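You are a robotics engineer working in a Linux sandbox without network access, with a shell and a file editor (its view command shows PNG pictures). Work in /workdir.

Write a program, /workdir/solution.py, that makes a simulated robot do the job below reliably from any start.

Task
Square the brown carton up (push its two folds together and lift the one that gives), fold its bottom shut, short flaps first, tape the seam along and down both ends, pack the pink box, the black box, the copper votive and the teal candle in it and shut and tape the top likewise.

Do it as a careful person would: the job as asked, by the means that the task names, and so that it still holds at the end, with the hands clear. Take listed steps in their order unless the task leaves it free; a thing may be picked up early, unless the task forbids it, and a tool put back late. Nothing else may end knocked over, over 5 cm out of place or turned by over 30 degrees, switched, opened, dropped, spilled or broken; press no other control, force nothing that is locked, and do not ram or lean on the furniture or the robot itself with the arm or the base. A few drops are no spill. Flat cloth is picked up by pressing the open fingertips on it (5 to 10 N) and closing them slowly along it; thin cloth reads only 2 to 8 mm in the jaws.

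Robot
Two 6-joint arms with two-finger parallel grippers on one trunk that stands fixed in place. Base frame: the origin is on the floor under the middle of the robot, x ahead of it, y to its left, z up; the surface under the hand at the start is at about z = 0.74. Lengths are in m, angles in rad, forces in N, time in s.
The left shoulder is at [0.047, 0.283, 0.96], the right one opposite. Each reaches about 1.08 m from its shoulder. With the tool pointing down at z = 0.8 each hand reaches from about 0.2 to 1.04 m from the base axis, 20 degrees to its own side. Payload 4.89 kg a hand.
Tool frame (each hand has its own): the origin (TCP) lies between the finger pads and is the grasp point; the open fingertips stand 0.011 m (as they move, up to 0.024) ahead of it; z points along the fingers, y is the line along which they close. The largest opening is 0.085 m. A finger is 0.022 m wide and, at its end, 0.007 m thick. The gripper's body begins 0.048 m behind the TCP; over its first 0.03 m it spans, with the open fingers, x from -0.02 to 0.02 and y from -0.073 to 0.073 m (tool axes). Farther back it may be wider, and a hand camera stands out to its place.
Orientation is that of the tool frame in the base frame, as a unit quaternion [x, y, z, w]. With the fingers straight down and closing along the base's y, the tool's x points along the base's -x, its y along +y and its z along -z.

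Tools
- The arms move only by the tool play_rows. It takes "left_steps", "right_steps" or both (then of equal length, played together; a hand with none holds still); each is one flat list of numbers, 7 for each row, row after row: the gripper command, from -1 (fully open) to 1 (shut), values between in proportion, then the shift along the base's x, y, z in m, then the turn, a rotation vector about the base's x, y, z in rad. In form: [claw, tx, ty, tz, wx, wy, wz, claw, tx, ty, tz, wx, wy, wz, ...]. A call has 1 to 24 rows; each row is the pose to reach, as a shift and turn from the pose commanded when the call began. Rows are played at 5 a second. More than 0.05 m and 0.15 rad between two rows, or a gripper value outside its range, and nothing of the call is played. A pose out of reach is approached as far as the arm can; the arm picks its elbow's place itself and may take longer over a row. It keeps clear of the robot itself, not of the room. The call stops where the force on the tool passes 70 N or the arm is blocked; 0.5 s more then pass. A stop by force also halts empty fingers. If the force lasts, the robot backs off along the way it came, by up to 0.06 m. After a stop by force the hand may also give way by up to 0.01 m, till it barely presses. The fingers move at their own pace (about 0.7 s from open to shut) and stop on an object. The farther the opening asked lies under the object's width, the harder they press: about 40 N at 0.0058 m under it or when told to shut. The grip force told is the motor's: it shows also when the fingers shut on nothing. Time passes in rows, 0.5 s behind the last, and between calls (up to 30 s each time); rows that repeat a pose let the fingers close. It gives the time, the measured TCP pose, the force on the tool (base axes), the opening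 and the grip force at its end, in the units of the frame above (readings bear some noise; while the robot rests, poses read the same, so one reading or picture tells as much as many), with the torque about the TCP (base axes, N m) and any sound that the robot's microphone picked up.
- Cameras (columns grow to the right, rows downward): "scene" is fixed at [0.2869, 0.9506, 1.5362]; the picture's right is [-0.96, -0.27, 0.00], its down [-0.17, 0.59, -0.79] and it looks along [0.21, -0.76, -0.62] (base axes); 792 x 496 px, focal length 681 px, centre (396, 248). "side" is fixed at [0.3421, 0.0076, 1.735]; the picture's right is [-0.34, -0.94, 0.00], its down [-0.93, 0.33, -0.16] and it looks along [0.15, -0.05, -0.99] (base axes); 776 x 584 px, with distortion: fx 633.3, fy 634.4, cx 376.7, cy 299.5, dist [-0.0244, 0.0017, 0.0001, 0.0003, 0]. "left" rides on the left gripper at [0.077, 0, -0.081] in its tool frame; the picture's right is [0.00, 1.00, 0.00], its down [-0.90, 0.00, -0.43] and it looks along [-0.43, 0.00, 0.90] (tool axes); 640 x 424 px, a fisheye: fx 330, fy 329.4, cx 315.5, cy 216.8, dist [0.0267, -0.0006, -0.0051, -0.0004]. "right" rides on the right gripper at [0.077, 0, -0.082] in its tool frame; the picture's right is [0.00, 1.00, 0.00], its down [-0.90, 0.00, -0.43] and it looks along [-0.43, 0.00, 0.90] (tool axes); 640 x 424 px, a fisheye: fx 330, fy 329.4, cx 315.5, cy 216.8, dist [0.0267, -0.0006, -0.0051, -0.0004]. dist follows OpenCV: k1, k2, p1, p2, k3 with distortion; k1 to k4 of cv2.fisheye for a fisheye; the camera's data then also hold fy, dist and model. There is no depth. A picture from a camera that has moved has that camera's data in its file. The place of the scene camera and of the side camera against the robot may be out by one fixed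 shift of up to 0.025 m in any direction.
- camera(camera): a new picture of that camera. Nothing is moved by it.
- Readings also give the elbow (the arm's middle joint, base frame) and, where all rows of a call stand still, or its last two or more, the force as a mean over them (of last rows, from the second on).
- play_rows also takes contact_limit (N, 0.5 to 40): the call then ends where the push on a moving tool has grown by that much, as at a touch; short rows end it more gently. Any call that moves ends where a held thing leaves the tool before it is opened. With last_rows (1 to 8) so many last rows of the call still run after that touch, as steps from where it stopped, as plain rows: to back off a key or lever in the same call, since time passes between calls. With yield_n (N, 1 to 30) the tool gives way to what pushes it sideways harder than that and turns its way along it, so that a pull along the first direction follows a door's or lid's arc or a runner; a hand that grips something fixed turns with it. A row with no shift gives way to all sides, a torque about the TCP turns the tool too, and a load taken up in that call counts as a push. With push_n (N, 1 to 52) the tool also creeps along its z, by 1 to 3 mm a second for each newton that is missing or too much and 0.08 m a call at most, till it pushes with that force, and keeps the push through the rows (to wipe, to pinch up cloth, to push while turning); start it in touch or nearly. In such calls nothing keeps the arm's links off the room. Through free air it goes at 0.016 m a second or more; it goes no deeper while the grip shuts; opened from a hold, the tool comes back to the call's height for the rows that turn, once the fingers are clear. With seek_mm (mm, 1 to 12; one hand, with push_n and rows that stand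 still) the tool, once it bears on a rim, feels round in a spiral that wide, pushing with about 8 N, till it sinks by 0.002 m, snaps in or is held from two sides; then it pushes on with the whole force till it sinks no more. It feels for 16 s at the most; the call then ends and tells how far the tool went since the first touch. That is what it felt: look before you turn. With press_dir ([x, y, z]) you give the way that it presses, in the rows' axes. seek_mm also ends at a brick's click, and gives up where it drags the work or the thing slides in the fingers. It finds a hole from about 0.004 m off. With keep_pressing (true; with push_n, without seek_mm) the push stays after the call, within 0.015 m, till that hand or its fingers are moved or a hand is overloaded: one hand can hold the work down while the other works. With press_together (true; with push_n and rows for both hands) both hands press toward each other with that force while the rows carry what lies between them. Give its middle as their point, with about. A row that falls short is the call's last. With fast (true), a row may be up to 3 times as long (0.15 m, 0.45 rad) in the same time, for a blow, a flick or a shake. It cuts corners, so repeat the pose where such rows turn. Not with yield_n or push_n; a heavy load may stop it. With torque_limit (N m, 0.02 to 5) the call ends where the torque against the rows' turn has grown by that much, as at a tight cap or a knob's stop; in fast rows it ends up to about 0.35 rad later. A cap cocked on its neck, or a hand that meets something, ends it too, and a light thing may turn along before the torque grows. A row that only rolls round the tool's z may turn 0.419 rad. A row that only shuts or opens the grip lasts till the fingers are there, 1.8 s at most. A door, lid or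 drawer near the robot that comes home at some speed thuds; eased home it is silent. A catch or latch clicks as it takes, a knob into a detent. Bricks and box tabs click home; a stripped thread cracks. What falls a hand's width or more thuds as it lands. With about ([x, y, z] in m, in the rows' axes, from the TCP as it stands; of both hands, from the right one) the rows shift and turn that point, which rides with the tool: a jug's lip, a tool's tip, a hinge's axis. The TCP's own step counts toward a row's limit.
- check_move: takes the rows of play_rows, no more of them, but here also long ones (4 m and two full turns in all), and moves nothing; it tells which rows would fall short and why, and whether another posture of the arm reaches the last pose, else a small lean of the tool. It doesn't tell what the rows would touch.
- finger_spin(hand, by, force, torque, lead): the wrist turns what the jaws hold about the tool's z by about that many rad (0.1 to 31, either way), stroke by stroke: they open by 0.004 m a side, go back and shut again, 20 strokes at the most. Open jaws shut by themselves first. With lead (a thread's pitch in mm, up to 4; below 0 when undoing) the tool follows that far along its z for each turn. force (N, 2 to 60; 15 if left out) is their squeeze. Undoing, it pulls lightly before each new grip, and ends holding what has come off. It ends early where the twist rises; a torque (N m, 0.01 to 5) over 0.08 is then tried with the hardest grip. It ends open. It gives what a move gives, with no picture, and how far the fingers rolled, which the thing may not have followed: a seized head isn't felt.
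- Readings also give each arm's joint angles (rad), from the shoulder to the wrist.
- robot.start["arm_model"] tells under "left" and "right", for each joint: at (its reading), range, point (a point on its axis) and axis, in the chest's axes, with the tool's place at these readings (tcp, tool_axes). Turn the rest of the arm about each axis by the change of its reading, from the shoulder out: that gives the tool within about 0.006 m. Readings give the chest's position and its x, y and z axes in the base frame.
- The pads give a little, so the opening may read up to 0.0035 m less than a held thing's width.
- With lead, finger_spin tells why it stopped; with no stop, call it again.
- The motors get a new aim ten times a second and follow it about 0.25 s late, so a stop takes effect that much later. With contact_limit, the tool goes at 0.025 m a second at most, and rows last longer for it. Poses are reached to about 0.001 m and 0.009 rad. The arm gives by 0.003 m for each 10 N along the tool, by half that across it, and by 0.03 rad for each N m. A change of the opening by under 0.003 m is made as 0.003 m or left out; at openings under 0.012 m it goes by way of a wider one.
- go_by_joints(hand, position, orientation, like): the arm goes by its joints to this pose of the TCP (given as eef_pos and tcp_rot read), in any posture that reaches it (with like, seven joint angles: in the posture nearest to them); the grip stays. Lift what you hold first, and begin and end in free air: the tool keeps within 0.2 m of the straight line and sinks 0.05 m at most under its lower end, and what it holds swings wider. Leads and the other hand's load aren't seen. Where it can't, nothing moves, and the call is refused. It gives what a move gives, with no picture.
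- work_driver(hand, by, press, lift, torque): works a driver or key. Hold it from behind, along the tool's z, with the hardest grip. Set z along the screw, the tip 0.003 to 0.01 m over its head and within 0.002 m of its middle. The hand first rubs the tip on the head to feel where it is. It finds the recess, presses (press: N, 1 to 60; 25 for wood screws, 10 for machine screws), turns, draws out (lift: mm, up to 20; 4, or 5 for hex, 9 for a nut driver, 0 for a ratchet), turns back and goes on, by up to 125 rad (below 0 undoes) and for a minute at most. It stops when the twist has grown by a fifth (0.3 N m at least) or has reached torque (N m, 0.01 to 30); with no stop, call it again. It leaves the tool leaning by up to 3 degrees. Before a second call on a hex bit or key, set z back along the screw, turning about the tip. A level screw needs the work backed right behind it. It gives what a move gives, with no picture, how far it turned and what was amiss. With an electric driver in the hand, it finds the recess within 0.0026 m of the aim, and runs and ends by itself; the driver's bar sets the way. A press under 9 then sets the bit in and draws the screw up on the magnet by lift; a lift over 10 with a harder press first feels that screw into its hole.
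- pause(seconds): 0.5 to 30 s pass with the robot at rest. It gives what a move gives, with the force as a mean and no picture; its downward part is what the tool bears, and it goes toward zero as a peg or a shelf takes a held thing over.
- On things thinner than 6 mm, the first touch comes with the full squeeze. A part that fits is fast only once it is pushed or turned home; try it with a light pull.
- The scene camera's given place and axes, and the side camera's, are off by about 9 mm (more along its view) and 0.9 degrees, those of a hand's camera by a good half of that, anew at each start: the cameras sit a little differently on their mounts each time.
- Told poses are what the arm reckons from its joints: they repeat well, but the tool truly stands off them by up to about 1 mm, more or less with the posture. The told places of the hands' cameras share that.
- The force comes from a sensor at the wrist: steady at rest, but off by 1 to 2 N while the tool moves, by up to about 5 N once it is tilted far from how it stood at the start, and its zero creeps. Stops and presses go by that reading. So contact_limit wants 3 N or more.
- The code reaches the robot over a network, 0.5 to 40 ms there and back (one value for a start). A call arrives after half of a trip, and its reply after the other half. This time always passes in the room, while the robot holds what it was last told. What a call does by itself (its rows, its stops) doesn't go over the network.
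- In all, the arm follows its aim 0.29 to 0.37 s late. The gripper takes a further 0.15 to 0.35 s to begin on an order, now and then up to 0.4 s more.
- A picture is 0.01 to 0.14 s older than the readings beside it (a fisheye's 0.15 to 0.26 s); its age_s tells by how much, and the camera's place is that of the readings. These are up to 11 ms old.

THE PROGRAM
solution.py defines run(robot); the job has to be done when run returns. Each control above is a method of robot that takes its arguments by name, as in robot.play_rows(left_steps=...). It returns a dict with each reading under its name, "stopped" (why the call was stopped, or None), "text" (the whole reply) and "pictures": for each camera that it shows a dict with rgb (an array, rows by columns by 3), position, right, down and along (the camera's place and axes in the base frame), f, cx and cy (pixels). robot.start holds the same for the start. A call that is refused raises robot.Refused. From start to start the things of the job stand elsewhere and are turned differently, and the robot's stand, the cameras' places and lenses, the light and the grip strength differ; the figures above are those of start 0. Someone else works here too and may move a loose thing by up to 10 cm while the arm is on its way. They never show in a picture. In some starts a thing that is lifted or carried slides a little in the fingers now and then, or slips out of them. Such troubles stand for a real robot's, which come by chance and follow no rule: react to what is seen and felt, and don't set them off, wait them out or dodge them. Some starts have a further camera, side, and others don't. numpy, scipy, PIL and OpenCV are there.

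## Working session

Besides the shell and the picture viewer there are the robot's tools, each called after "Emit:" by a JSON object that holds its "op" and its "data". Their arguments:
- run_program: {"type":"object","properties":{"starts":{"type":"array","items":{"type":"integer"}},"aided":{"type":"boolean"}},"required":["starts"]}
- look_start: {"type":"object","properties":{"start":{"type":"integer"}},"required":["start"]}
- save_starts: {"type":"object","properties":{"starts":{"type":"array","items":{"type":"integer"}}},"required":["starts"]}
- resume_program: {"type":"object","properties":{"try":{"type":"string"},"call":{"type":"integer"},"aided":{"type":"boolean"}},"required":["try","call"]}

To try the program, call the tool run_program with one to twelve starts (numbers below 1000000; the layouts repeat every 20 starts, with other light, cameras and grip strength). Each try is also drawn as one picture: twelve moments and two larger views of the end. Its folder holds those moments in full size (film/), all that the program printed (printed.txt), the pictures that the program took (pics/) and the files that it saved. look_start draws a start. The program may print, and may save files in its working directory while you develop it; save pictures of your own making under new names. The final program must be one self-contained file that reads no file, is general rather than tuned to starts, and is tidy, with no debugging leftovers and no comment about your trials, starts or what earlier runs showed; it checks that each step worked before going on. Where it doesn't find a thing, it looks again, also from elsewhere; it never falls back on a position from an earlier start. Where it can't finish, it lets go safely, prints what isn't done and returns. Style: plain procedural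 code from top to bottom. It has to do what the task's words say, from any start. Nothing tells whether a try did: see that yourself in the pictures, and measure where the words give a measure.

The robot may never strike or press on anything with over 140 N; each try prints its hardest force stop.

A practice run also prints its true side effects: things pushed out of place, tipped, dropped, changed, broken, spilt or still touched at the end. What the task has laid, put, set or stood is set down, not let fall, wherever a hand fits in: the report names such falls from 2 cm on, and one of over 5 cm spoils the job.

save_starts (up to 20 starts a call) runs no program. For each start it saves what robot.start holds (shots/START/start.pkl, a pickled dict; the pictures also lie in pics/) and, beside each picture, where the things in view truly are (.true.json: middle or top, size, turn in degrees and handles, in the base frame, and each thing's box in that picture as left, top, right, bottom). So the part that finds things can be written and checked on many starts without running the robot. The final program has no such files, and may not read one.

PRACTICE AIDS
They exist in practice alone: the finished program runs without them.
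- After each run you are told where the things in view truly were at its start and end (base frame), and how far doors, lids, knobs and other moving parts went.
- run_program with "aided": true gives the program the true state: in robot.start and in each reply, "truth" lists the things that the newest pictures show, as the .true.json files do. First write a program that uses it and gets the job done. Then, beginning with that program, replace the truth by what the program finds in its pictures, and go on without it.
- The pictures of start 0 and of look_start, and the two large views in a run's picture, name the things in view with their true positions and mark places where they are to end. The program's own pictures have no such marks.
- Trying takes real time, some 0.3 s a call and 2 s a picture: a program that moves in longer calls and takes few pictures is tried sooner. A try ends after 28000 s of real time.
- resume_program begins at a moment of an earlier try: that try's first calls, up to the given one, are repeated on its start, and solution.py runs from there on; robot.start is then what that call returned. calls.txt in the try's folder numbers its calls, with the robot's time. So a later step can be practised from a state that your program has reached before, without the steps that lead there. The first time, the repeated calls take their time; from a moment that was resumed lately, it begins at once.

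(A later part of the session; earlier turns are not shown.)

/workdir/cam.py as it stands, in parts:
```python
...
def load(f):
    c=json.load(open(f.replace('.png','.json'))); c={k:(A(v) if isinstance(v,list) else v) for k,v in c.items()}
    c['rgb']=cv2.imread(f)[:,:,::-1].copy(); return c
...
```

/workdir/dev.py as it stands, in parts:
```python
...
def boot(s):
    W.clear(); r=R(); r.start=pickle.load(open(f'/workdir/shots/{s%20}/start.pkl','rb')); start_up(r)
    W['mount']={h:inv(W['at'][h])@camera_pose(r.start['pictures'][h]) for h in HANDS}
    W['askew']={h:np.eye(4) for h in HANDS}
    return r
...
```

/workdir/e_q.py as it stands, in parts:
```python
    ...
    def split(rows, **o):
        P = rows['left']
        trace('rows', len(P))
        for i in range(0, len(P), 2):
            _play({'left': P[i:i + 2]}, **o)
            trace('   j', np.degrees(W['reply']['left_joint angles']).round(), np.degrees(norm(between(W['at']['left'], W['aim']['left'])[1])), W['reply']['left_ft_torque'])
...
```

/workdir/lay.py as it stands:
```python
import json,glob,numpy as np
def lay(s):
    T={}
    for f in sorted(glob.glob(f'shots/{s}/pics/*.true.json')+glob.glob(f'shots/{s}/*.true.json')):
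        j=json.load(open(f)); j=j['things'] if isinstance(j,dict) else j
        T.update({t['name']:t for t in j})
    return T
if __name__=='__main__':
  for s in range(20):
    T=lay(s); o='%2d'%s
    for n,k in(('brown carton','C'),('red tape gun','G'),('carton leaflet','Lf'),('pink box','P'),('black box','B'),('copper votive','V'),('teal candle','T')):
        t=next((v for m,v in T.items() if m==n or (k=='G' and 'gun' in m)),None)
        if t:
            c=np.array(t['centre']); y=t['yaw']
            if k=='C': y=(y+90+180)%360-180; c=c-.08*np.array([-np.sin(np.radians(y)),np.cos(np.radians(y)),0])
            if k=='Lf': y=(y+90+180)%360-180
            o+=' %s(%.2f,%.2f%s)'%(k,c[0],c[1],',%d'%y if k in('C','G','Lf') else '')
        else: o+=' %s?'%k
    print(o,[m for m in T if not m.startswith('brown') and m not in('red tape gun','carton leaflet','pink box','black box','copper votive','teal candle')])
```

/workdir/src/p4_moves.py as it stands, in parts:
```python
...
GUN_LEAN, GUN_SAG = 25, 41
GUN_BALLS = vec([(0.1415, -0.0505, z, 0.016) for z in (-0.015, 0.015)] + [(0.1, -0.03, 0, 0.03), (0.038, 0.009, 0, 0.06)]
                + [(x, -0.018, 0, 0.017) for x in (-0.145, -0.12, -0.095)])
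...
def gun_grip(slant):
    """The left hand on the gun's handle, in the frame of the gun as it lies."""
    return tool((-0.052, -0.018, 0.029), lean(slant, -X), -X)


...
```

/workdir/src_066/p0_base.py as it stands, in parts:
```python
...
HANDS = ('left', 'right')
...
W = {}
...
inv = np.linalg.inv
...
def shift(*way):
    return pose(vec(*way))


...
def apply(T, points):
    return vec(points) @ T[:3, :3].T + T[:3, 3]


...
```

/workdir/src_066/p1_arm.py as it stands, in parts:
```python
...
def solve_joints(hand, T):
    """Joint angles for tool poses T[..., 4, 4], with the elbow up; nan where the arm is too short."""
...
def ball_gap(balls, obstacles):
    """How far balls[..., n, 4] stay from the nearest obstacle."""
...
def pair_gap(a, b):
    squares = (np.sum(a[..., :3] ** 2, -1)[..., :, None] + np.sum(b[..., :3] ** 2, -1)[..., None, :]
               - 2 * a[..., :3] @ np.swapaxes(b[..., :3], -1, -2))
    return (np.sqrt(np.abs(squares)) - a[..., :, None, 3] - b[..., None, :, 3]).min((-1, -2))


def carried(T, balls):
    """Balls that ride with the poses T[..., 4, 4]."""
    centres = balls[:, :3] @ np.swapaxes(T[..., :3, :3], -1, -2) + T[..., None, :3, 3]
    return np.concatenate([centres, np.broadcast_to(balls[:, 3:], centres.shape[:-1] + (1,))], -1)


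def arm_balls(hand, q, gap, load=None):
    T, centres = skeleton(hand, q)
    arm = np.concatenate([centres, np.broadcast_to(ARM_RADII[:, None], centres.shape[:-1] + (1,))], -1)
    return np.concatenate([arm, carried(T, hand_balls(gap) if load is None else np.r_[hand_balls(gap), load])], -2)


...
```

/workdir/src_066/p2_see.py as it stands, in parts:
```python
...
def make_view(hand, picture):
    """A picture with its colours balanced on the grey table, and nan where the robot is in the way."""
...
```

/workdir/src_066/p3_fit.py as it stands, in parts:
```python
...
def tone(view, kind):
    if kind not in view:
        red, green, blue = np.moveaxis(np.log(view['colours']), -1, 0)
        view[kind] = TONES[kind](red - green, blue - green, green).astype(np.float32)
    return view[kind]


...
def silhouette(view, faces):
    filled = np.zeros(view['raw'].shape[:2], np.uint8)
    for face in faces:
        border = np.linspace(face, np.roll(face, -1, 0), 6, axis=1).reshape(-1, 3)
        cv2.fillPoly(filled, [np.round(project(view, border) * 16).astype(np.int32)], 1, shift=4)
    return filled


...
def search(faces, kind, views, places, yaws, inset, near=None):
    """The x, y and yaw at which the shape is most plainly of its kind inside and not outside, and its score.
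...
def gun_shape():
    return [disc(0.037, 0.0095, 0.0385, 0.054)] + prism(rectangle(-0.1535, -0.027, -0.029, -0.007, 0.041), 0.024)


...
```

```bash
cd /workdir && cat src/p6_plan.py; cat mk; cat e_q.py e_w2.py; cat t_w.py
```

```text
# ---------------------------------------------------------------- choosing where to work

def leg(left=None, right=None, gaps=(0, 0), load=None):
    """A stretch of work to be checked for room: each hand's poses and opening, and what the left hand carries.

    A left hand with no poses waits at AWAY."""
    poses = {hand: np.reshape(T, (-1, 4, 4)) for hand, T in zip(HANDS, (left, right)) if T is not None}
    return poses, dict(zip(HANDS, gaps)), {'left': load}


def least_room(frames, legs, blocks, least=None):
    """For each frame, the least room that the arms have on these legs; frames with none are not followed up."""
    least = np.full(len(frames), 0.04) if least is None else least.copy()
    for poses, gaps, loads in legs:
        alive = np.flatnonzero(least > 0)
        for part in np.array_split(alive, len(alive) // 400 + 1) if len(alive) else ():
            q = {hand: solve_joints(hand, frames[part, None] @ T) for hand, T in poses.items()}
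            free = room({'left': solve_joints('left', AWAY), **q}, blocks, gaps, loads).min(1)
            for angles in q.values():
                free[(np.abs(np.diff(angles, axis=1)) > 2.6).any((1, 2))] = -1
            least[part] = np.minimum(least[part], free)
    return least


def low_balls(legs, bulk):
    """Those balls, of the hands on these legs and of the carton's bulk, that come low enough to meet a good."""
    balls = np.concatenate([bulk] + [carried(T, hand_balls(gaps[hand])).reshape(-1, 4) for poses, gaps, _ in legs
                                     for hand, T in poses.items()])
    return balls[balls[:, 2] - balls[:, 3] < 0.085]


def goods_near(balls, margin):
    """For each good, whether it stands within this margin of balls[..., n, 4]."""
    return np.stack([ball_gap(balls, [W['blocks'][name]]) < margin for name in GOODS], -1)


def table_room(frames, x, y):
    """How far a rectangle of these half sizes stays inside the table's front and right edges."""
    corners = carried(inv(W['things']['table']) @ frames, np.c_[rectangle(-x, x, -y, y, 0), np.zeros(4)])
    return corners[..., :2].min((-1, -2))


def closing_legs(hinge, splay):
    short, straddle = short_flaps_path(hinge, splay), straddle_path(hinge)
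    left, right = left_flap_path(hinge, splay), right_flap_path(hinge, splay)
    return [leg(*zip(*short[:2], short[-1])), leg(short[-1][0], [straddle[0], straddle[-1]], (0, WIDE)),
            leg(left[:2] + left[-1:], straddle[-1], (0, WIDE)), leg(left[-1], right[:2] + right[-1:], (0, 0.06))]


def taping_legs(hinge):
    first = [taping_pose(hinge, *at) for at in ((-0.145, 0.01, 15), (-0.135, -0.059, 15), (-0.045, 0.012, -3))]
    second = [taping_pose(hinge, *at) for at in ((-0.04, 0.012, -5), (0.09, 0.012, -52), (0.125, -0.056, -52),
                                                 (0.125, -0.056, -35), (0.155, -0.05, -35))]
    return [leg(second, side_hold(hinge), (0.022, 0), gun_load(GUN_LEAN)),
            leg(first, right_flap_path(hinge, 0)[-1], (0.022, 0.06), gun_load(GUN_LEAN)),
            leg([truing_pose(hinge, gap) for gap in (0.07, 0)], right_flap_path(hinge, 0)[-1], (0.022, 0.06), gun_load(GUN_LEAN))]


def tumble_legs(spread):
    base = up(TABLE)
    paths = [inv(base) @ tumble_path(k, base, base, spread, 0.012)[0][::5] for k in (1, 0)]
    return [leg(*zip(up(0.06) @ path[0], *path), gaps=(0.06, 0.06)) for path in paths]


def packing_legs():
    splays = [leg(*zip(*splay_path(out)[::6])) for out in (X, Y)]
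    return splays + [leg(right=[up(h) @ packed_pose(name) @ good_grip(name) for h in (0, 0.2)], gaps=(0, 0.055))
                     for name in GOODS]


def stations():
    """Where to fold, tape and pack the carton, best first; with the way to squeeze it there and the low balls of that work."""
    places = grid(0.54, 0.08, 0.2, 0.2, 0.02)
    frames = vec([pose(place) @ turn(Z, yaw) for place in places for yaw in range(-8, 49, 8)])
    fixed = obstacles('carton', *GOODS)
    bulk = np.r_[box_balls(0.125, 0.1, 0.01, 0.26), box_balls(0.145, 0.12, 0.15, 0.19), box_balls(0.145, 0.09, 0.02, 0.2)]
    least = np.minimum(table_room(frames, 0.115, 0.09), ball_gap(carried(frames, bulk), fixed)).clip(max=0.02)
    for hinge, spin in ((UPRIGHT, 0), (BOTTOM_UP, 0), (BOTTOM_UP, 4)):
        least = least_room(frames @ turn(Z, spin), taping_legs(hinge), obstacles('carton', 'gun', *GOODS), least)
    least = least_room(frames, closing_legs(UPRIGHT, 25) + closing_legs(BOTTOM_UP, 0) + packing_legs(), fixed, least)
    options = []
    for spread in (45, 32):
        free = least_room(frames, tumble_legs(spread), fixed, least)
        around = uniform_filter(free.clip(0).reshape(21, 21, -1), 3, mode='constant').ravel()
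        balls = low_balls(tumble_legs(spread) + taping_legs(BOTTOM_UP), bulk)
        for i in np.flatnonzero(free > 0):
            placed = carried(frames[i], balls)
            options.append((free[i] + around[i] - 0.006 * goods_near(placed, 0.012).sum(), frames[i], spread, placed))
    return [option[1:] for option in sorted(options, key=lambda option: -option[0])]


def upend_room(lying, station, slant, blocks):
    """The least room while the sleeve is taken from where it lies to the station, and the low balls of that."""
    frames = upend_frames(lying, station)
    pairs = [[frames[0] @ T for T in pinch_pair(slant, 0.065)]]
    pairs += [[frame @ T for T in pinch_pair(slant)] for frame in frames[:2] + frames[3::2] + frames[-1:]]
    legs = [leg(*zip(*pairs, [station @ T for T in pinch_pair(slant, 0.06)]), gaps=(0.046, 0.046))]
    bulk = carried(vec(frames), box_balls(0.11, 0.085, 0.002, 0.26))
    free = min(least_room(np.eye(4)[None], legs, blocks)[0], ball_gap(bulk[1:], blocks).min())
    lowered = [({hand: up(-TABLE) @ T for hand, T in poses.items()}, gaps, loads) for poses, gaps, loads in legs]
    return free, low_balls(lowered, bulk[1:].reshape(-1, 4) - (0, 0, TABLE, 0)) + (0, 0, TABLE, 0)


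def best_upending(lying, station, blocks):
    """That room and those balls for the best slant of the hands, and the slant."""
    return max(((*upend_room(lying, station, slant, blocks), slant) for slant in (45, 50, 56, 64)),
               key=lambda found: min(found[0], 0.02))


SQUARED = shift(0, -0.06, 0)


def choose_opening_place(flat, station, taken):
    """Where to square the flat carton up, as near as may be to where it lies.

    Also returns the goods in the way of that, and the low balls of that and of standing the carton on end."""
    frames = vec([pose(place) @ turn(Z, heading(flat) + spin) for place in grid(*flat[:2, 3], 0.16, 0.14, 0.02)
                  for spin in range(-32, 33, 8)])
    way, spin = norm(frames[:, :2, 3] - flat[:2, 3], axis=1), np.tile(np.abs(range(-32, 33, 8)), len(frames) // 9)
    slid = way + spin > 1e-6
    fixed = obstacles('carton', *GOODS)
    sheet = vec([(x, y, 0.006, 0) for x in np.linspace(-0.131, 0.131, 10) for y in np.linspace(-0.185, 0.185, 14)])
    arcs = [squaring_pair(2, -0.006)] + [squaring_pair(angle, 0) for angle in (14, 45, 100)]
    legs = [leg(*zip(*arcs), gaps=(0.05, 0.05)), leg(right=pressing_path(), gaps=(0, 0.05))]
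    least = np.where(slid, ball_gap(carried(frames, sheet), fixed) - 0.006, 1)
    least = least_room(frames, legs, fixed, np.minimum(least, table_room(frames, 0.07, 0.19)).clip(max=0.02))
    least[slid] = least_room(frames, [leg(*slide_pair(0.01))], fixed, least)[slid] - 0.006
    alive = np.flatnonzero(least > 0.002)
    near = goods_near(carried(frames[alive], low_balls(legs, sheet[:0])), 0.004)
    near[slid[alive]] |= goods_near(carried(frames[alive][slid[alive]], low_balls(legs, sheet)), 0.008)
    for share in (0.25, 0.5, 0.75):
        passing = vec([blend(flat, T, share) for T in frames[alive]]).reshape(-1, 4, 4)
        near |= goods_near(carried(passing, sheet), 0.0) & slid[alive, None]
    costs = slid[alive] + 8 * way[alive] + 0.02 * spin[alive] + 1.5 * (near & ~taken).sum(1) + 60 * (0.012 - least[alive]).clip(0)
    options = []
    for k in np.argsort(costs):
        if options and costs[k] > min(option[0] for option in options):
            break
        frame = frames[alive[k]]
        free, balls = min((best_upending(frame @ SQUARED @ shift(0, aside, 0), station, fixed)[:2] for aside in (-0.018, 0.012)),
                          key=lambda found: found[0])
        if free > 0.002 and ball_gap(carried(blend(flat, frame, 0.5), sheet), fixed) > -0.002:
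            more = goods_near(balls, 0.008) & ~near[k]
            options.append((costs[k] + 1.5 * (more & ~taken).sum() + 100 * max(0.015 - free, 0), frame, near[k],
                            np.r_[balls, carried(frame, low_balls(legs, sheet)), carried(blend(flat, frame, 0.5), sheet)]))
    if not options:
        raise Stuck('no place to square the carton up at')
    return min(options, key=lambda option: option[0])[1:]


def grasp_legs(name, hold):
    return [leg(right=[up(height) @ hold for height in (0, 0.03, 0.08, 0.2)], gaps=(0, GOODS[name][2] + 0.014))]


def choose_grasp(name, odd=False, but=(), blocked=()):
    """How a good is best gripped: its frame, turned, the hand's pose in that frame, and the room there.

    An odd grip, which will not do for packing, may be off the middle, shallow and tilted, and may brush other goods.
    Poses like those in which the hand was blocked are left out."""
    _, length, _, height = GOODS[name]
    frames = vec([W['things'][name] @ turn(Z, spin) for spin in range(0, 360, 180 if length else 15)])
    oddities = itertools.product((0, -0.01, 0.01, -0.02, 0.02) if length else [0], (0, SPOTS[name][2] - 0.014), (0, -10, 10, -20))
    options = []
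    for offset, rise, tilt in oddities if odd else [(0, 0, 0)]:
        hold = shift(offset, 0, rise) @ turn(Y, tilt, (0, 0, height - SPOTS[name][2])) @ good_grip(name)
        free = least_room(frames, grasp_legs(name, hold), obstacles(name, *but)) + 0.007 * odd
        free = least_room(frames, grasp_legs(name, hold), obstacles(*GOODS, *but), free)
        for T in blocked:
            free[norm((frames @ hold - T) @ (0.075, 0, -0.1, 1), axis=1) < 0.015] = -1
        twist = np.nan_to_num(np.abs(solve_joints('right', frames @ hold)[:, 5]), nan=9)
        merit = np.minimum(free, 0.012) - 0.0005 * twist - 0.1 * abs(offset) - 0.15 * rise - 0.0001 * abs(tilt) - (free < 0.002)
        options += zip(merit, frames, [hold] * len(frames), free)
    return max(options, key=lambda option: option[0])[1:]


def gun_room(frames, slant):
    """The room that the left hand has at this slant to take the gun up from each of these frames."""
    hand = gun_grip(slant)
    return least_room(frames, [leg([hand, hand @ up(-0.06), up(0.05) @ hand @ up(-0.06), up(0.17) @ hand], gaps=(0.06, 0))],
                      obstacles('gun'))


def gun_slant(gun):
    """The most slanting hand that reaches the gun's handle."""
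    return max(range(GUN_LEAN, -5, -5), key=lambda slant: min(gun_room(gun[None], slant)[0], 0.01))


def choose_drag():
    """The pose in which the shut left hand presses on the gun's hub, and the shortest way to where the handle can be gripped."""
    gun, blocks = W['things']['gun'], obstacles('gun')
    ways = grid(0, 0, 0.18, 0.18, 0.015) * (1, 1, 0)
    frames = vec([shift(way) @ gun for way in ways])
    free = np.maximum(gun_room(frames, 0), gun_room(frames, 10))
    free = np.min([free, table_room(frames, 0.06, 0.06), ball_gap(carried(frames, GUN_BALLS), blocks) + 0.01], 0)
    for share in (0.33, 0.67):
        free = np.minimum(free, ball_gap(carried(vec([shift(share * way) @ gun for way in ways]), GUN_BALLS), blocks) + 0.025)
    for way in sorted(ways[free > 0.015], key=norm)[:20]:
        hands = vec([tip(apply(gun, HUB), lean(tilt, way), turn(Z, spin)[:3, 0]) for tilt in (10, 25)
                     for spin in range(0, 360, 30)])
        ends = [np.eye(4), up(0.06), shift(way), up(0.06) @ shift(way)]
        rooms = np.min([least_room(end @ hands, [leg(np.eye(4))], blocks) for end in ends], 0)
        if rooms.max() > 0.005:
            return hands[rooms.argmax()], way
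    raise Stuck('no room to take the tape gun')


def open_carton(station):
    """The room that the carton takes while it is packed."""
    return hull(station, np.concatenate(carton_shape(UPRIGHT, 0, *[-25] * 4)) * (1.06, 1.08, 1))


def choose_parking(name):
    """A spot for a good that is out of the way of all the work, and where it can be set down and gripped again; or None."""
    _, length, width, height = GOODS[name]
    frames = vec([pose(place) @ turn(Z, spin) for place in table_places(0.015) for spin in range(0, 360, 30)])
    half, radius = max(length - width, 0) / 2, width * (0.65 if length else 0.5)
    ends = carried(frames, vec((half, 0, 0.01, radius), (-half, 0, 0.01, radius)))
    local = apply(inv(W['things']['table']), frames[:, :3, 3])
    least = np.min([ball_gap(ends, obstacles(name)) - 0.015, local[:, :2].min(1) - 0.035, 0.56 - local[:, 0]], 0).clip(max=0.012)
    least = least_room(frames, grasp_legs(name, good_grip(name)), obstacles(name) + [open_carton(W['station'])], least)
    least = least_room(frames, grasp_legs(name, choose_grasp(name, True)[1]), obstacles(name), least)
    earlier = [other for other in list(GOODS)[:list(GOODS).index(name)] if other in W['blocks']]
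    work = np.concatenate([W['work']] + [carried(np.matmul(*choose_grasp(other, True, ['carton', name])[:2]),
                                                 hand_balls(GOODS[other][2] + 0.014))
                                         for other in earlier])
    spread = work[:, 3] ** 2 - (work[:, 2] - TABLE - height - 0.01).clip(0) ** 2
    work = np.c_[work[:, :2], np.full(len(work), TABLE + 0.01), np.sqrt(spread.clip(0))][spread >= 0]
    for part in np.array_split(np.flatnonzero(least > 0), 20):
        least[part] = np.minimum(least[part], pair_gap(ends[part], work[None]) - 0.01)
    if least.max() <= 0.002:
        return None
    distance = norm(frames[:, :3, 3] - W['things'][name][:3, 3], axis=1)
    return frames[np.argmax(np.where(least > 0.002, least - 0.01 * distance, -1))]


def in_the_way(work, margin):
    """For each good, whether it is this near the work's balls or has too little room to be gripped beside the open carton."""
    carton, W['blocks']['carton'] = W['blocks']['carton'], open_carton(W['station'])
    cramped = [choose_grasp(name, but=GOODS)[2] < margin * 0.4 for name in GOODS]
    W['blocks']['carton'] = carton
    return goods_near(work, margin) | cramped


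def plan_parking(wanted, urgent):
    """Spots for as many of the wanted goods as can be moved, in the order of moving; each is noted as standing there."""
    waiting, moves = [name for name, flag in zip(GOODS, wanted) if flag], []
    while waiting:
        rooms = {name: choose_grasp(name, True)[2] for name in waiting}
        name = max(waiting, key=lambda name: rooms[name] + (rooms[name] > 0.012 and urgent[list(GOODS).index(name)]))
        waiting.remove(name)
        spot = choose_parking(name) if rooms[name] > 0.002 else None
        if spot is not None:
            moves.append((name, spot))
            place_thing(name, spot)
    return moves


def plan_clearing(upending):
    """The goods to put aside for the work at the station, with their spots; and whether that leaves none in the way."""
    W['work'] = W['work at the station']
    if upending:
        W['work'] = np.r_[W['work'], best_upending(W['things']['carton'], W['station'], obstacles('carton', *GOODS))[1]]
    things, blocks = dict(W['things']), dict(W['blocks'])
    moves = plan_parking(in_the_way(W['work'], 0.005), goods_near(W['work'], 0.005))
    clear = not goods_near(W['work'], 0).any()
    W.update(things=things, blocks=blocks)
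    return moves, clear


def plan_work():
    """Choose the station. Returns where to square the carton up, and the goods to put aside first with their spots."""
    things, blocks = W['things'], W['blocks']
    for W['station'], W['spread'], work in stations()[:12]:
        W.update({'things': dict(things), 'blocks': dict(blocks), 'work at the station': work})
        try:
            place, near, more = choose_opening_place(things['flat'], W['station'], in_the_way(work, 0.012))
            W['work'] = np.r_[work, more]
            moves = plan_parking(in_the_way(work, 0.012) | near | goods_near(more, 0.008), near)
            place_carton('lying', place @ SQUARED)
            if all(name in dict(moves) for name, flag in zip(GOODS, near) if flag) and plan_clearing(True)[1]:
                return place, moves
        except Stuck:
            continue
        finally:
            W.update(things=things, blocks=blocks)
    raise Stuck('no place to work at')


#!/usr/bin/env python3
"""mk LAST [RUNDIR FIRST] | mk final"""
import sys,pickle,glob,subprocess,base64,zlib,re
a=sys.argv[1:]
s=''.join(open(f).read() for f in sorted(glob.glob('/workdir/src/p[0-9]*.py')))
if a[0]=='final':
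    s=re.sub(r'\n *trace\(.*','',s).rstrip()+'\n'
else:
    state,first=None,0
    if len(a)>1:
        d=glob.glob('/workdir/runs/%s*'%a[1])[0]; first=int(a[2]); Wd=pickle.load(open(d+'/state.pkl','rb'))[first]
        c=[l.split() for l in open(d+'/calls.txt')]; c=[x for x in c if float(x[1])<=Wd['reply']['time']+.051 and x[3]!='camera'][-1]
        print('resume',d.split('/')[-1],'call',c); state=base64.b64encode(zlib.compress(pickle.dumps(Wd)))
    s+='\nSTATE, FIRST, LAST, SPY = %r, %d, %d, [%s]\n'%(state,first,int(a[0])+1,__import__('os').environ.get('SPY',''))+open('/workdir/src/x_dev.py').read()+(open('/workdir/'+__import__('os').environ['EXP']).read() if 'EXP' in __import__('os').environ else '')
open('/workdir/solution.py','w').write(s); compile(s,'solution.py','exec'); subprocess.run('date')


_play = play


def lay_tape(hinge):
    global play
    frame = W['things']['carton']

    def split(rows, **o):
        P = rows['left']
        trace('rows', len(P))
        for i in range(0, len(P), 2):
            _play({'left': P[i:i + 2]}, **o)
            trace('   j', np.degrees(W['reply']['left_joint angles']).round(), np.degrees(norm(between(W['at']['left'], W['aim']['left'])[1])), W['reply']['left_ft_torque'])
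    play = split
    travel(left=frame @ taping_pose(hinge, -0.145, 0.01, 15))
    play = _play
    raise SystemExit


def walls(hinge, ends=(-1, 1), hand='right'):
    F = W['things']['carton']
    for e in ends:
        best = None
        for back, aside, high in itertools.product((0.1, 0.13, 0.07), (0, -0.05, 0.05, -0.1, 0.1), (0.08, 0.12, 0.16, 0.2)):
            eye, tg = apply(F, (e * (LONG + back), aside, hinge + high)), apply(F, (e * LONG, 0, hinge - 0.03))
            for turn_ in (0, 60, -60):
                T = viewpoint(hand, eye, tg, turn(Z, turn_)[:3, :3] @ unit((tg - eye) * (1, 1, 0)))
                q = {h: solve_joints(h, T if h == hand else W['aim'][h]) for h in HANDS}
                fr = room(q, obstacles(), dict.fromkeys(HANDS, WIDE), only=hand)
                c = (high + 0.03) / back + 5 * abs(aside) + abs(turn_) / 200
                if fr > 0.025 and (best is None or c < best[0]):
                    best = c, T
        if best:
            travel(**{hand: best[1]}, **{hand + '_gap': WIDE})
            trace('WALL', e, hinge, len(DEV['pics']))
            look(hand)


def checked(hinge):
    tape_seam(hinge)
    travel(left=AWAY)
    W['robot'].camera(camera='scene')
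    walls(hinge)


STEPS[4] = ('tape its bottom', lambda: checked(BOTTOM_UP))
STEPS[9] = ('tape its top', lambda: checked(UPRIGHT))
_lay = lay_tape


def lay_tape(hinge):
    look('left')
    r = _lay(hinge)
    look('left')
    return r
exec(open('/workdir/dev.py').read())
import re
def trace(*a): pass
for D in sorted(sum([glob.glob('runs/'+a) for a in sys.argv[1:]],[])):
  d=D.split('/')[-1]; L=open(D+'/log.txt').read().split('\n'); P=pickle.load(open(D+'/views.pkl','rb')); step=0; out=[]
  for i,l in enumerate(L):
    if '=====' in l: step=int(l.split()[2])
    m=re.search(r' pic (\d+) left',l)
    if not(m and step in (4,9) and 'gun off' in L[i-1]): continue
    p=P[int(m[1])]; hinge=BOTTOM_UP if step==4 else UPRIGHT
    if norm(p['at']['left'][:3,3]-(p['things']['carton']@up(.06)@truing_pose(hinge,.025))[:3,3])>.01 or ' pic ' in L[i-2]: continue
    boot(int(d.split('start')[1])); W.update(things=p['things'],blocks=p['blocks'],at=p['at'],aim=dict(p['at']),reply=p['reply']); W['load']={'left':gun_load(GUN_LEAN)}
    F=W['things']['carton']; goal=F@taping_pose(hinge,-.145,.01,15)
    start=np.concatenate([solve_joints(h,W['aim'][h]) for h in HANDS]); g=np.r_[solve_joints('left',goal),start[6:]]
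    c=joint_route(start,g,obstacles(),{'left':.022,'right':.06},np.repeat([True,False],6))
    fine=np.concatenate([np.linspace(a,b,20) for a,b in zip(c,c[1:])]); T=skeleton('left',fine[:,:6])[0]
    G=T@inv(gun_grip(GUN_LEAN)); tilt=np.degrees(np.arcsin(G[:,2,2]))
    gap=ball_gap(carried(G,GUN_BALLS),[W['blocks']['carton']])
    j=next((k for k in range(i,min(i+60,len(L))) if 'tape heard' in L[k] or 'not catch' in L[k]),i)
    out.append('%s tilt %.0f..%.0f gap %.0f dq %s'%('ok  ' if 'True' in L[j] else 'FAIL',tilt.min(),tilt.max(),gap.min()*1000,np.round(np.degrees(g-start)[:6]).astype(int) if len(out)<1 else ''))
    g_=re.search(r'o2\dg(\d+)',L[j-1]+L[j-2]+L[j-3])
  print(d[4:],g_ and g_[1],' | '.join(out))
```

```bash
cd /workdir && ls runs | tail -5 && cut -c1-220 runs/070*310/log.txt | tail -60; cat dev.py | head -60; grep -n "def gun_slide" -A32 src/p5_find.py
```

```text
067_start409
067_start416
068_start311
069_start310
070_start310
 280.5 gun off [ 7.  0. -6.] twist -11.6 lean 0.7 [-0.11, 0.35, 0.02]
 280.5   pic 7 scene TRUE [0.389, 0.081, 0.871] -168.0 90 bbf=90 bw=92 fbf=90 ftf=1 lbf=90 ltf=0 rbf=90 rtf=0 rw=87
 285.0    . l[360, 175, 1087] F[2.7, 1.7, -1.1] o22g22 r[467, 12, 945] F[-2.0, -0.5, 11.5] o61g3 
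 285.0 gun off [ 7.  0. -7.] twist -11.7 lean 0.6 [0.36, 0.2, -0.33]
 285.0   pic 8 scene TRUE [0.389, 0.081, 0.871] -168.0 90 bbf=90 bw=92 fbf=90 ftf=1 lbf=90 ltf=0 rbf=90 rtf=0 rw=87
 287.6    . l[374, 106, 1087] F[1.3, 1.7, -0.6] o22g22 r[467, 12, 945] F[-2.5, -0.9, 12.0] o61g3 
 287.6 gun off [ 5. -0.  2.] twist -0.3 lean -0.4 [0.52, 0.15, -0.18]
 287.6   pic 9 scene TRUE [0.389, 0.08, 0.871] -168.0 90 bbf=90 bw=92 fbf=90 ftf=1 lbf=90 ltf=0 rbf=90 rtf=0 rw=87
 288.9    . l[369, 130, 1147] F[1.7, 0.4, -1.7] o22g22 r[467, 12, 945] F[-2.1, -0.6, 11.8] o61g3 
 288.9 gun off [ 5. -1.  2.] twist -0.3 lean -0.9 [0.32, 0.12, -0.21]
 288.9   pic 10 scene TRUE [0.389, 0.08, 0.871] -168.0 90 bbf=90 bw=92 fbf=90 ftf=1 lbf=90 ltf=0 rbf=90 rtf=0 rw=87
 288.9 gun off [ 5. -1.  2.] twist -0.3 lean -0.9 [0.32, 0.12, -0.21]
 288.9   pic 11 left TRUE [0.389, 0.08, 0.871] -168.0 90 bbf=90 bw=92 fbf=90 ftf=1 lbf=90 rbf=90 rtf=0 rw=87
 288.9 rows 14
 292.1    . l[329, 97, 1170] F[1.8, 1.1, -1.8] o22g22 r[467, 12, 945] F[-2.3, -1.1, 12.4] o61g3 
 292.1 gun off [ 6. -1.  1.] twist -0.3 lean -0.5 [0.19, 0.22, -0.2]
 292.1   pic 12 scene TRUE [0.389, 0.08, 0.871] -168.0 90 bbf=90 bw=92 fbf=90 ftf=1 lbf=90 rbf=90 rtf=0 rw=87
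 292.1    j [ -4. -40.   0. 134. 108.  30.  99.] 0.516 [0.19, 0.22, -0.2]
 293.2    . l[284, 70, 1206] F[2.5, 0.4, -1.2] o22g22 r[467, 12, 945] F[-1.8, -1.0, 11.3] o61g3 
 293.2 gun off [ 8. -1. -5.] twist -10.2 lean -0.2 [0.3, 0.39, -0.29]
 293.2   pic 13 scene TRUE [0.389, 0.081, 0.871] -168.0 90 bbf=90 bw=92 fbf=90 ftf=1 lbf=90 rbf=90 rtf=0 rw=87
 293.2    j [  5. -46.   0. 135. 125.  36. 109.] 0.297 [0.3, 0.39, -0.29]
 294.2    . l[246, 29, 1223] F[2.2, 1.7, -0.7] o22g21 r[467, 12, 945] F[-1.7, -1.2, 11.8] o60g3 
 294.2 gun off [ 7. -1. -5.] twist -10.4 lean -0.1 [0.32, 0.41, -0.29]
 294.2   pic 14 scene TRUE [0.389, 0.081, 0.871] -168.0 90 bbf=90 bw=92 fbf=90 ftf=1 lbf=90 rbf=90 rtf=0 rw=87
 294.2    j [ 19. -41.   0. 135. 143.  43. 119.] 0.591 [0.32, 0.41, -0.29]
 295.5    . l[194, -8, 1252] F[1.6, 1.6, -0.5] o22g21 r[467, 12, 945] F[-2.1, -0.5, 11.7] o61g4 
 295.5 gun off [ 7. -0. -6.] twist -10.3 lean -0.1 [0.43, 0.37, -0.25]
 295.5   pic 15 scene TRUE [0.389, 0.081, 0.871] -168.0 90 bbf=90 bw=92 fbf=90 ftf=1 lbf=90 rbf=90 rtf=0 rw=87
 295.5    j [ 32. -37.   0. 134. 160.  50. 129.] 0.585 [0.43, 0.37, -0.25]
 296.6    . l[196, -37, 1186] F[2.0, 1.3, -0.6] o22g22 r[467, 12, 945] F[-2.6, -0.5, 12.5] o61g4 
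 296.6 gun off [ 7. -0. -5.] twist -10.5 lean 0.5 [0.42, 0.38, -0.27]
 296.6   pic 16 scene TRUE [0.389, 0.081, 0.871] -168.0 90 bbf=90 bw=92 fbf=90 ftf=1 lbf=90 rbf=90 rtf=0 rw=87
 296.6    j [ 41. -27.   0. 140. 177.  60. 142.] 0.343 [0.42, 0.38, -0.27]
 297.6    . l[183, -52, 1110] F[1.4, 1.2, 0.0] o22g22 r[467, 12, 945] F[-2.8, 0.5, 12.5] o61g3 
 297.6 gun off [ 8. -1. -5.] twist -9.9 lean -0.1 [0.47, 0.35, -0.18]
 297.6   pic 17 scene TRUE [0.389, 0.081, 0.871] -168.0 90 bbf=90 bw=92 fbf=90 ftf=1 lbf=90 rbf=90 rtf=0 rw=87
 297.6    j [ 49. -15.   0. 145. 194.  71. 155.] 0.425 [0.47, 0.35, -0.18]
 298.7    . l[183, -52, 1110] F[1.7, 1.4, 0.1] o22g22 r[467, 12, 945] F[-2.2, -0.3, 12.0] o60g3 
 298.7 gun off [ 8. -0. -5.] twist -9.8 lean -0.1 [0.44, 0.36, -0.24]
 298.7   pic 18 scene TRUE [0.389, 0.081, 0.871] -168.0 90 bbf=90 bw=92 fbf=90 ftf=1 lbf=90 rbf=90 rtf=0 rw=87
 298.7    j [ 49. -15.   0. 145. 194.  71. 155.] 0.336 [0.44, 0.36, -0.24]
 298.7 Traceback (most recent call last):
  File "solution.py", line 2138, in run
    step()
    ~~~~^^
  File "solution.py", line 2034, in <lambda>
    ('tape its bottom', lambda: tape_seam(BOTTOM_UP)),
                                ~~~~~~~~~^^^^^^^^^^^
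  File "solution.py", line 1969, in tape_seam
    whole = gun_slide() < 0.022 and lay_tape(hinge)
                                    ~~~~~~~~^^^^^^^
  File "solution.py", line 2167, in lay_tape
    raise SystemExit
SystemExit

 298.7 gun off [ 8. -0. -5.] twist -9.8 lean -0.1 [0.44, 0.36, -0.24]
 298.7   pic 19 scene TRUE [0.389, 0.081, 0.871] -168.0 90 bbf=90 bw=92 fbf=90 ftf=1 lbf=90 rbf=90 rtf=0 rw=87
 298.7 gun off [ 8. -0. -5.] twist -9.8 lean -0.1 [0.44, 0.36, -0.24]
 298.7   pic 20 scene TRUE [0.389, 0.081, 0.871] -168.0 90 bbf=90 bw=92 fbf=90 ftf=1 lbf=90 rbf=90 rtf=0 rw=87
import pickle,glob,time,json,os,sys
exec(''.join(open(f).read() for f in sorted(glob.glob('/workdir/src/p[0-9]*.py'))))
from lay import lay
class R: pass
def boot(s):
    W.clear(); r=R(); r.start=pickle.load(open(f'/workdir/shots/{s%20}/start.pkl','rb')); start_up(r)
    W['mount']={h:inv(W['at'][h])@camera_pose(r.start['pictures'][h]) for h in HANDS}
    W['askew']={h:np.eye(4) for h in HANDS}
    return r
def survey_views(s):
    if s>9: V=run_views('023_start%d'%s,range(8)); W['things']={}; W['askew']={h:np.eye(4) for h in HANDS}; W['blocks']={k:W['blocks'][k] for k in ('bench','mast','head') if k in W['blocks']}; return V,lay(s)
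    boot(s); d=sorted(glob.glob(f'/workdir/runs/02[23]_start{s}'))[-1]; out=pickle.load(open(d+'/views.pkl','rb'))
    fs=[f for f in sorted(glob.glob(d+'/pics/*.png')) if '/000_' not in f]; V=[]; T=lay(s%20)
    for p,f in zip(out,fs):
        p['rgb']=cv2.imread(f)[:,:,::-1].copy(); W['at']=p['at']; V.append(make_view(p['hand'],p))
        W['mount'][p['hand']]=inv(p['at'][p['hand']])@camera_pose(p)
        t=p['truth']; T.update({x['name']:x for x in (t['things'] if isinstance(t,dict) else t)})
    return V,T
def show(ims,f='/workdir/v/a.png',cols=4,w=480):
    ims=[cv2.resize(np.ascontiguousarray(i),(w,int(w*ims[0].shape[0]/ims[0].shape[1])),interpolation=cv2.INTER_AREA if w<=i.shape[1] else cv2.INTER_CUBIC) for i in ims]
    ims=[i if i.ndim==3 else cv2.cvtColor(i,cv2.COLOR_GRAY2RGB) for i in ims]
    ims+=[ims[0]*0]*(-len(ims)%cols)
    cv2.imwrite(f,np.vstack([np.hstack(ims[i:i+cols]) for i in range(0,len(ims),cols)])[:,:,::-1])
def u8(c,k=140): return np.clip(np.nan_to_num(c*k,nan=0),0,255).astype(np.uint8)
np.set_printoptions(suppress=True,precision=4,linewidth=200)
def draw(v,faces,im=None,col=(0,255,0)):
    im=u8(v['colours']) if im is None else im
    for f in faces:
        b=np.linspace(f,np.roll(f,-1,0),8,axis=1).reshape(-1,3); cv2.polylines(im,[np.round(project(v,b)*16).astype(np.int32)],True,col,1,cv2.LINE_AA,4)
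    return im
def crop(im,uv,r): return cv2.getRectSubPix(im,(2*r,2*r),tuple(map(float,np.clip(uv,0,[639,423]))))
ar=np.arange
def truth_world(s):
    boot(s)
    for n,T in pickle.load(open('/workdir/v/world%d.pkl'%s,'rb')).items(): place_thing(n,T)
    W['gun home']=W['things']['gun']
def xy(T): return '(%.3f %.3f %.0f)'%(T[0,3],T[1,3],heading(T))

def trace(*a): print('   ',*[np.round(x,3) if isinstance(x,(float,np.ndarray,np.floating)) else x for x in a])
def run_views(d,idx=None):
    d=sorted(glob.glob('/workdir/runs/'+d))[-1]; boot(int(d.split('start')[-1])); out=pickle.load(open(d+'/views.pkl','rb'))
    fs=[f for f in sorted(glob.glob(d+'/pics/*.png')) if '/000_' not in f][-len(out):]; V=[]
    for i,(p,f) in enumerate(zip(out,fs)):
        if (idx is not None and i not in idx) or p['hand']=='scene': continue
        p['rgb']=cv2.imread(f)[:,:,::-1].copy(); W['at']=p['at']; W['reply']=p['reply']; v=make_view(p['hand'],p); v['truth']=p['truth']; V.append(v)
        W['mount'][p['hand']]=inv(p['at'][p['hand']])@camera_pose(p); W['askew']=p['askew']; W['things']=p['things']; W['blocks']=p['blocks']
    return V
def state(d,k):
    d=sorted(glob.glob('/workdir/runs/'+d))[-1]; W.update(pickle.load(open(d+'/state.pkl','rb'))[k])

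def why(frame,legs,blocks):
    for k,(poses,gaps,loads) in enumerate(legs):
        q={h:solve_joints(h,frame@T) for h,T in poses.items()}; b={h:arm_balls(h,q[h],gaps[h],loads.get(h)) for h in q}; d={}
        for h in q:
            lo,hi=W['limits'][h]; sl=np.minimum(q[h]-lo,hi-q[h]).min(0)*.3
            d[h[0]+'j%d'%np.nan_to_num(sl,nan=-1).argmin()]=np.nan_to_num(sl,nan=-1).min()
            d[h[0]+'own']=np.minimum(pair_gap(b[h][...,:5,:],b[h][...,18:,:]),pair_gap(b[h][...,9:17,:],b[h][...,23:,:])+.015).min()
            d[h[0]+'table']=(b[h][...,2]-b[h][...,3]).min()-TABLE+.025
            for n in blocks: d[h[0]+':'+n[:7]]=ball_gap(b[h],[W['blocks'][n]]).min()
        if len(q)==2: d['pair']=pair_gap(b['left'],b['right']).min()
193:def gun_slide():
194-    """How far the gun has slid forward in the fingers, by how its handle looks to the hand's camera."""
195-    view = look('left')
196-    red = np.nan_to_num(2 * tone(view, 'red') - 1)
197-
198-    def match(at):
199-        gun = W['at']['left'] @ inv(gun_grip(at[1])) @ shift(at[0], 0, 0)
200-        return (red * silhouette(view, [apply(gun, face) for face in gun_shape()[1:]])).sum()
201-
202-    return max(itertools.product(np.arange(0, 0.08, 0.004), range(13, GUN_SAG + 1, 4)), key=match)[0]
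203-
204-
205-def survey():
206-    """Look over the table with both hands' cameras, again from elsewhere if need be, and find everything."""
207-    must(move(*[up(max(0, 1.13 - W['aim'][hand][2, 3])) @ W['aim'][hand] for hand in HANDS]), 'raising the hands')
208-    W['blocks']['unknown'] = block(shift(0.9, 0, 0), (1.3, 2, 1.05))
209-    views = []
210-    for aside in (0, 0.06, -0.05):
211-        for pair in SURVEY:
212-            travel(*[viewpoint(hand, vec(eye) + aside * X, (*spot, TABLE), vec(cos(foot), sin(foot), 0))
213-                     for hand, (eye, spot, foot) in zip(HANDS, pair)])
214-            views += [look(hand) for hand in HANDS]
215-        calibrate(views)
216-        W['things'] = {}
217-        for name in (*SOUGHT, *GOODS):
218-            found = find(name, views)
219-            if found is None:
220-                break
221-            place_thing(name, found)
222-        else:
223-            del W['blocks']['unknown']
224-            return
225-    raise Stuck('not found: ' + name)
```

```bash
cd /workdir && cat > t_x.py <<'E'
exec(open('/workdir/dev.py').read())
P=pickle.load(open(glob.glob('runs/070*310')[0]+'/views.pkl','rb'))
boot(310)
for p in P[7:20]:
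    T=p['at']['left']; G=T@inv(gun_grip(GUN_LEAN))
    q={h:solve_joints(h,p['at'][h]) for h in HANDS}
    b={'left':arm_balls('left',q['left'],.022),'right':arm_balls('right',q['right'],.06)}
    g=carried(G,GUN_BALLS)
    print(np.round(T[:3,3],3),'tilt %.0f'%np.degrees(np.arcsin(G[2,2])),'pitch %.0f'%np.degrees(np.arcsin(G[2,0])),'own', np.round([pair_gap(g[k:k+1],b['left'][:23]) for k in range(7)],3),'right',np.round([pair_gap(g[k:k+1],b['right']) for k in range(7)],3), 'blk',np.round([ball_gap(g,[p['blocks'][n]]) for n in ('mast','head','carton')],3))
E
python3 t_x.py; python3 t_w.py '067_*' | cut -c1-250
```

```text
[0.391 0.521 0.938] tilt 75 pitch -15 own [0.251 0.236 0.192 0.115 0.089 0.087 0.089] right [0.463 0.458 0.447 0.434 0.437 0.435 0.434] blk [0.478 0.511 0.387]
[0.36  0.175 1.087] tilt -0 pitch -85 own [0.197 0.179 0.153 0.1   0.089 0.087 0.089] right [0.124 0.151 0.121 0.107 0.161 0.16  0.15 ] blk [0.341 0.293 0.041]
[0.374 0.106 1.087] tilt 0 pitch -85 own [0.251 0.236 0.192 0.115 0.089 0.087 0.089] right [0.067 0.091 0.064 0.055 0.096 0.102 0.088] blk [ 0.355  0.306 -0.   ]
[0.369 0.13  1.147] tilt -0 pitch -85 own [0.235 0.216 0.192 0.115 0.089 0.087 0.089] right [0.075 0.099 0.082 0.062 0.12  0.118 0.119] blk [0.35  0.296 0.023]
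[0.369 0.13  1.147] tilt -0 pitch -85 own [0.235 0.216 0.192 0.115 0.089 0.087 0.089] right [0.075 0.099 0.082 0.062 0.12  0.118 0.119] blk [0.35  0.296 0.023]
[0.329 0.097 1.17 ] tilt 4 pitch -81 own [0.251 0.236 0.192 0.115 0.089 0.087 0.089] right [0.067 0.087 0.077 0.064 0.123 0.117 0.115] blk [0.328 0.242 0.044]
[0.284 0.07  1.206] tilt 5 pitch -69 own [0.251 0.236 0.192 0.115 0.089 0.087 0.089] right [0.052 0.079 0.062 0.079 0.168 0.156 0.145] blk [0.303 0.18  0.097]
[0.246 0.029 1.223] tilt 4 pitch -64 own [0.251 0.236 0.192 0.115 0.089 0.087 0.089] right [0.033 0.05  0.061 0.098 0.115 0.125 0.137] blk [0.264 0.166 0.124]
[ 0.194 -0.008  1.252] tilt -1 pitch -60 own [0.251 0.236 0.192 0.115 0.089 0.087 0.089] right [0.077 0.074 0.105 0.107 0.078 0.081 0.087] blk [0.205 0.141 0.163]
[ 0.196 -0.037  1.186] tilt -1 pitch -67 own [0.251 0.236 0.192 0.115 0.089 0.087 0.089] right [0.099 0.094 0.111 0.11  0.061 0.073 0.087] blk [0.217 0.201 0.083]
[ 0.183 -0.052  1.11 ] tilt 0 pitch -75 own [0.251 0.236 0.192 0.115 0.089 0.087 0.089] right [0.174 0.173 0.167 0.122 0.075 0.089 0.102] blk [0.195 0.273 0.022]
[ 0.183 -0.052  1.11 ] tilt 0 pitch -75 own [0.251 0.236 0.192 0.115 0.089 0.087 0.089] right [0.174 0.173 0.167 0.122 0.075 0.089 0.102] blk [0.195 0.273 0.022]
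[ 0.183 -0.052  1.11 ] tilt 0 pitch -75 own [0.251 0.236 0.192 0.115 0.089 0.087 0.089] right [0.174 0.173 0.167 0.122 0.075 0.089 0.102] blk [0.195 0.273 0.022]
start218 32 ok   tilt -10..4 gap 20 dq [54 18  6 75 46 44] | ok   tilt -2..2 gap 20 dq  | ok   tilt -2..1 gap 20 dq  | ok   tilt -3..2 gap 20 dq  | ok   tilt -3..2 gap 20 dq 
start301 21 ok   tilt -2..2 gap 21 dq [41  0 23 92 25 57] | ok   tilt -8..4 gap 20 dq  | ok   tilt -1..1 gap 19 dq  | ok   tilt -1..2 gap 19 dq  | ok   tilt -1..1 gap 20 dq  | ok   tilt -2..1 gap 20 dq 
start302 42 ok   tilt -2..7 gap 10 dq [53 13 14 92 39 57] | ok   tilt -16..5 gap 17 dq  | ok   tilt -8..0 gap 20 dq  | ok   tilt -7..1 gap 20 dq  | ok   tilt -10..2 gap 20 dq 
start304 38 ok   tilt -14..8 gap 15 dq [62 26  2 79 53 46] | ok   tilt -18..4 gap 18 dq  | ok   tilt -7..-0 gap 20 dq  | ok   tilt -11..1 gap 20 dq  | ok   tilt -11..15 gap 20 dq 
start310 21 FAIL tilt -1..5 gap 11 dq [ 63  19  13 104  46  67] | ok   tilt -1..5 gap 11 dq  | ok   tilt -5..6 gap 17 dq  | FAIL tilt -15..15 gap 12 dq 
start311 25 ok   tilt -2..2 gap 19 dq [42  0 23 95 25 60]
start314 44 ok   tilt -10..4 gap 18 dq [39  1 22 86 26 52] | ok   tilt -0..2 gap 20 dq  | ok   tilt -1..1 gap 20 dq  | ok   tilt -1..1 gap 20 dq  | ok   tilt -1..1 gap 20 dq 
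start403 35 ok   tilt -2..3 gap -0 dq [46 15  1 49 44 25] | ok   tilt -4..1 gap 18 dq  | ok   tilt -5..0 gap 20 dq  | ok   tilt -6..-0 gap 19 dq  | ok   tilt -3..1 gap 21 dq 
start409 26 ok   tilt -4..3 gap 19 dq [55 24 -5 50 53 27] | FAIL tilt -1..4 gap 20 dq  | ok   tilt -1..4 gap 21 dq  | ok   tilt -5..0 gap 19 dq  | ok   tilt -15..0 gap 19 dq 
start416 20 ok   tilt -9..5 gap 17 dq [64 31 -4 70 59 39] | ok   tilt -15..1 gap 18 dq  | ok   tilt -14..1 gap 18 dq  | ok   tilt -19..3 gap 18 dq  | ok   tilt -9..11 gap 20 dq  | ok   tilt -14..3 gap 21 dq  | ok   tilt -14..3 gap 21 dq 
```

```bash
cd /workdir && grep -n "def gun_shape" -A16 src/p3_fit.py; grep -n "def silhouette" -A14 src/p*.py; grep -n "def tone" -A22 src/p2_see.py; cat > t_y.py <<'E'
exec(open('/workdir/dev.py').read())
import re
def trace(*a): pass
out=[]
for D in sorted(sum([glob.glob('runs/'+a) for a in sys.argv[1:]],[])):
  d=D.split('/')[-1]
  if not os.path.exists(D+'/views.pkl'): continue
  L=open(D+'/log.txt').read().split('\n'); step=0; idx={}
  for i,l in enumerate(L):
    if '=====' in l: step=int(l.split()[2])
    m=re.search(r' pic (\d+) left',l)
    if m and step in (4,9) and 'gun off' in L[i-1]:
        g=re.search(r'gun off \[(.*?)\] twist (\S+) lean (\S+)',L[i-1])
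        if g: idx[int(m[1])]=([float(x) for x in g[1].split()],float(g[2]),float(g[3]),float(l.split()[0]))
  if not idx: continue
  P=pickle.load(open(D+'/views.pkl','rb')); fs=[f for f in sorted(glob.glob(D+'/pics/*.png')) if '/000_' not in f][-len(P):]
  for k,t in idx.items():
    p=P[k]
    if not 0.015<p['reply']['left_opening']<0.035: continue
    out.append((d,k,fs[k],{a:p[a] for a in p if a not in('truth',)},t))
pickle.dump(out,open('v/gunpics.pkl','wb')); print(len(out))
tw=np.array([o[4][1] for o in out]); print(np.histogram(tw,np.arange(-24,16,2)))
E
python3 t_y.py '06[0-7]_*'
```

```text
216:def gun_shape():
217-    return [disc(0.037, 0.0095, 0.0385, 0.054)] + prism(rectangle(-0.1535, -0.027, -0.029, -0.007, 0.041), 0.024)
218-
219-
220-def leaflet_shape():
221-    return [vec((-0.0965, -0.21, 0.002), (0.0965, -0.21, 0.265), (0.0965, 0.21, 0.265), (-0.0965, 0.21, 0.002))]
222-
223-
224-def table_shape():
225-    return [rectangle(0, 0.6, 0, 0.9, 0)]
226-
227-
228-def hull(T, points):
229-    """An obstacle, as the planes round these points of frame T."""
230-    return np.unique(ConvexHull(apply(T, points)).equations.round(6), axis=0)
231-
232-
src/p3_fit.py:70:def silhouette(view, faces):
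src/p3_fit.py-71-    filled = np.zeros(view['raw'].shape[:2], np.uint8)
src/p3_fit.py-72-    for face in faces:
src/p3_fit.py-73-        border = np.linspace(face, np.roll(face, -1, 0), 6, axis=1).reshape(-1, 3)
src/p3_fit.py-74-        cv2.fillPoly(filled, [np.round(project(view, border) * 16).astype(np.int32)], 1, shift=4)
src/p3_fit.py-75-    return filled
src/p3_fit.py-76-
src/p3_fit.py-77-
src/p3_fit.py-78-def cover(views, faces):
src/p3_fit.py-79-    """The views without what these faces fill."""
src/p3_fit.py-80-    return [dict({key: value for key, value in view.items() if key not in TONES},
src/p3_fit.py-81-                 colours=np.where(silhouette(view, faces)[..., None], np.float32('nan'), view['colours'])) for view in views]
src/p3_fit.py-82-
src/p3_fit.py-83-
src/p3_fit.py-84-def rim(view, faces, points, ways, outs):
385
(array([  0,   0,   1,   1,  16,  35,  19,   5,   5,   9,  10,  68, 175,  32,   4,   4,   1,   0,   0]), array([-24, -22, -20, -18, -16, -14, -12, -10,  -8,  -6,  -4,  -2,   0,   2,   4,   6,   8,  10,  12,  14]))
```

```bash
cd /workdir && cat > t_z.py <<'E'
exec(open('/workdir/dev.py').read())
out=pickle.load(open('v/gunpics.pkl','rb'))
from multiprocessing import Pool
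def view_of(o):
    d,k,f,p,t=o; boot(int(d.split('start')[1])); p=dict(p); p['rgb']=cv2.imread(f)[:,:,::-1].copy(); W['at']=p['at']; W['reply']=p['reply']; W['askew']=p['askew']
    return make_view('left',p)
def est(o):
    view=view_of(o)
    red = np.nan_to_num(2 * tone(view, 'red') - 1)
    def match(at):
        gun = W['at']['left'] @ inv(gun_grip(at[1])) @ shift(at[0], 0, 0)
        return (red * silhouette(view, [apply(gun, face) for face in gun_shape()[1:]])).sum()
    return max(itertools.product(np.arange(0, 0.08, 0.004), range(9, GUN_SAG + 5, 2)), key=match)
if __name__=='__main__':
    with Pool(8) as P: E=np.array(P.map(est,out))
    T=np.array([[o[4][0][0],o[4][1]] for o in out])
    pickle.dump((E,T),open('v/gunest.pkl','wb'))
    err=(25-E[:,1])-T[:,1]
    for lo,hi in ((-20,-12),(-12,-6),(-6,-2),(-2,2),(2,10)):
        m=(T[:,1]>=lo)&(T[:,1]<hi); print(lo,hi,m.sum(),np.percentile(err[m],[0,5,25,50,75,95,100]).round(1), np.percentile((E[m,0]*1000-T[m,0]),[0,5,50,95,100]))
E
nproc; time python3 t_z.py
```

```text
2
-20 -12 53 [-3.3 -1.9 -0.2  1.3  2.7  5.3  6.2] [ 3.   5.   6.  10.4 12. ]
-12 -6 29 [-4.8 -4.6 -2.4 -0.1  1.6  3.8  5.5] [ 1.   4.   6.   9.6 13. ]
-6 -2 19 [-3.3 -2.8 -0.3  0.3  2.4  4.3  5.1] [1. 1. 5. 7. 7.]
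-2 2 243 [-8.8 -4.8 -2.1  0.   2.6  9.1 15.4] [-6. -5.  3.  7.  9.]
2 10 41 [-27.6  -4.1  -0.3   5.9  11.4  13.9  14. ] [-15. -13.   1.   9.  26.]
real	1m7.603s
user	2m7.644s
sys	0m2.046s
```

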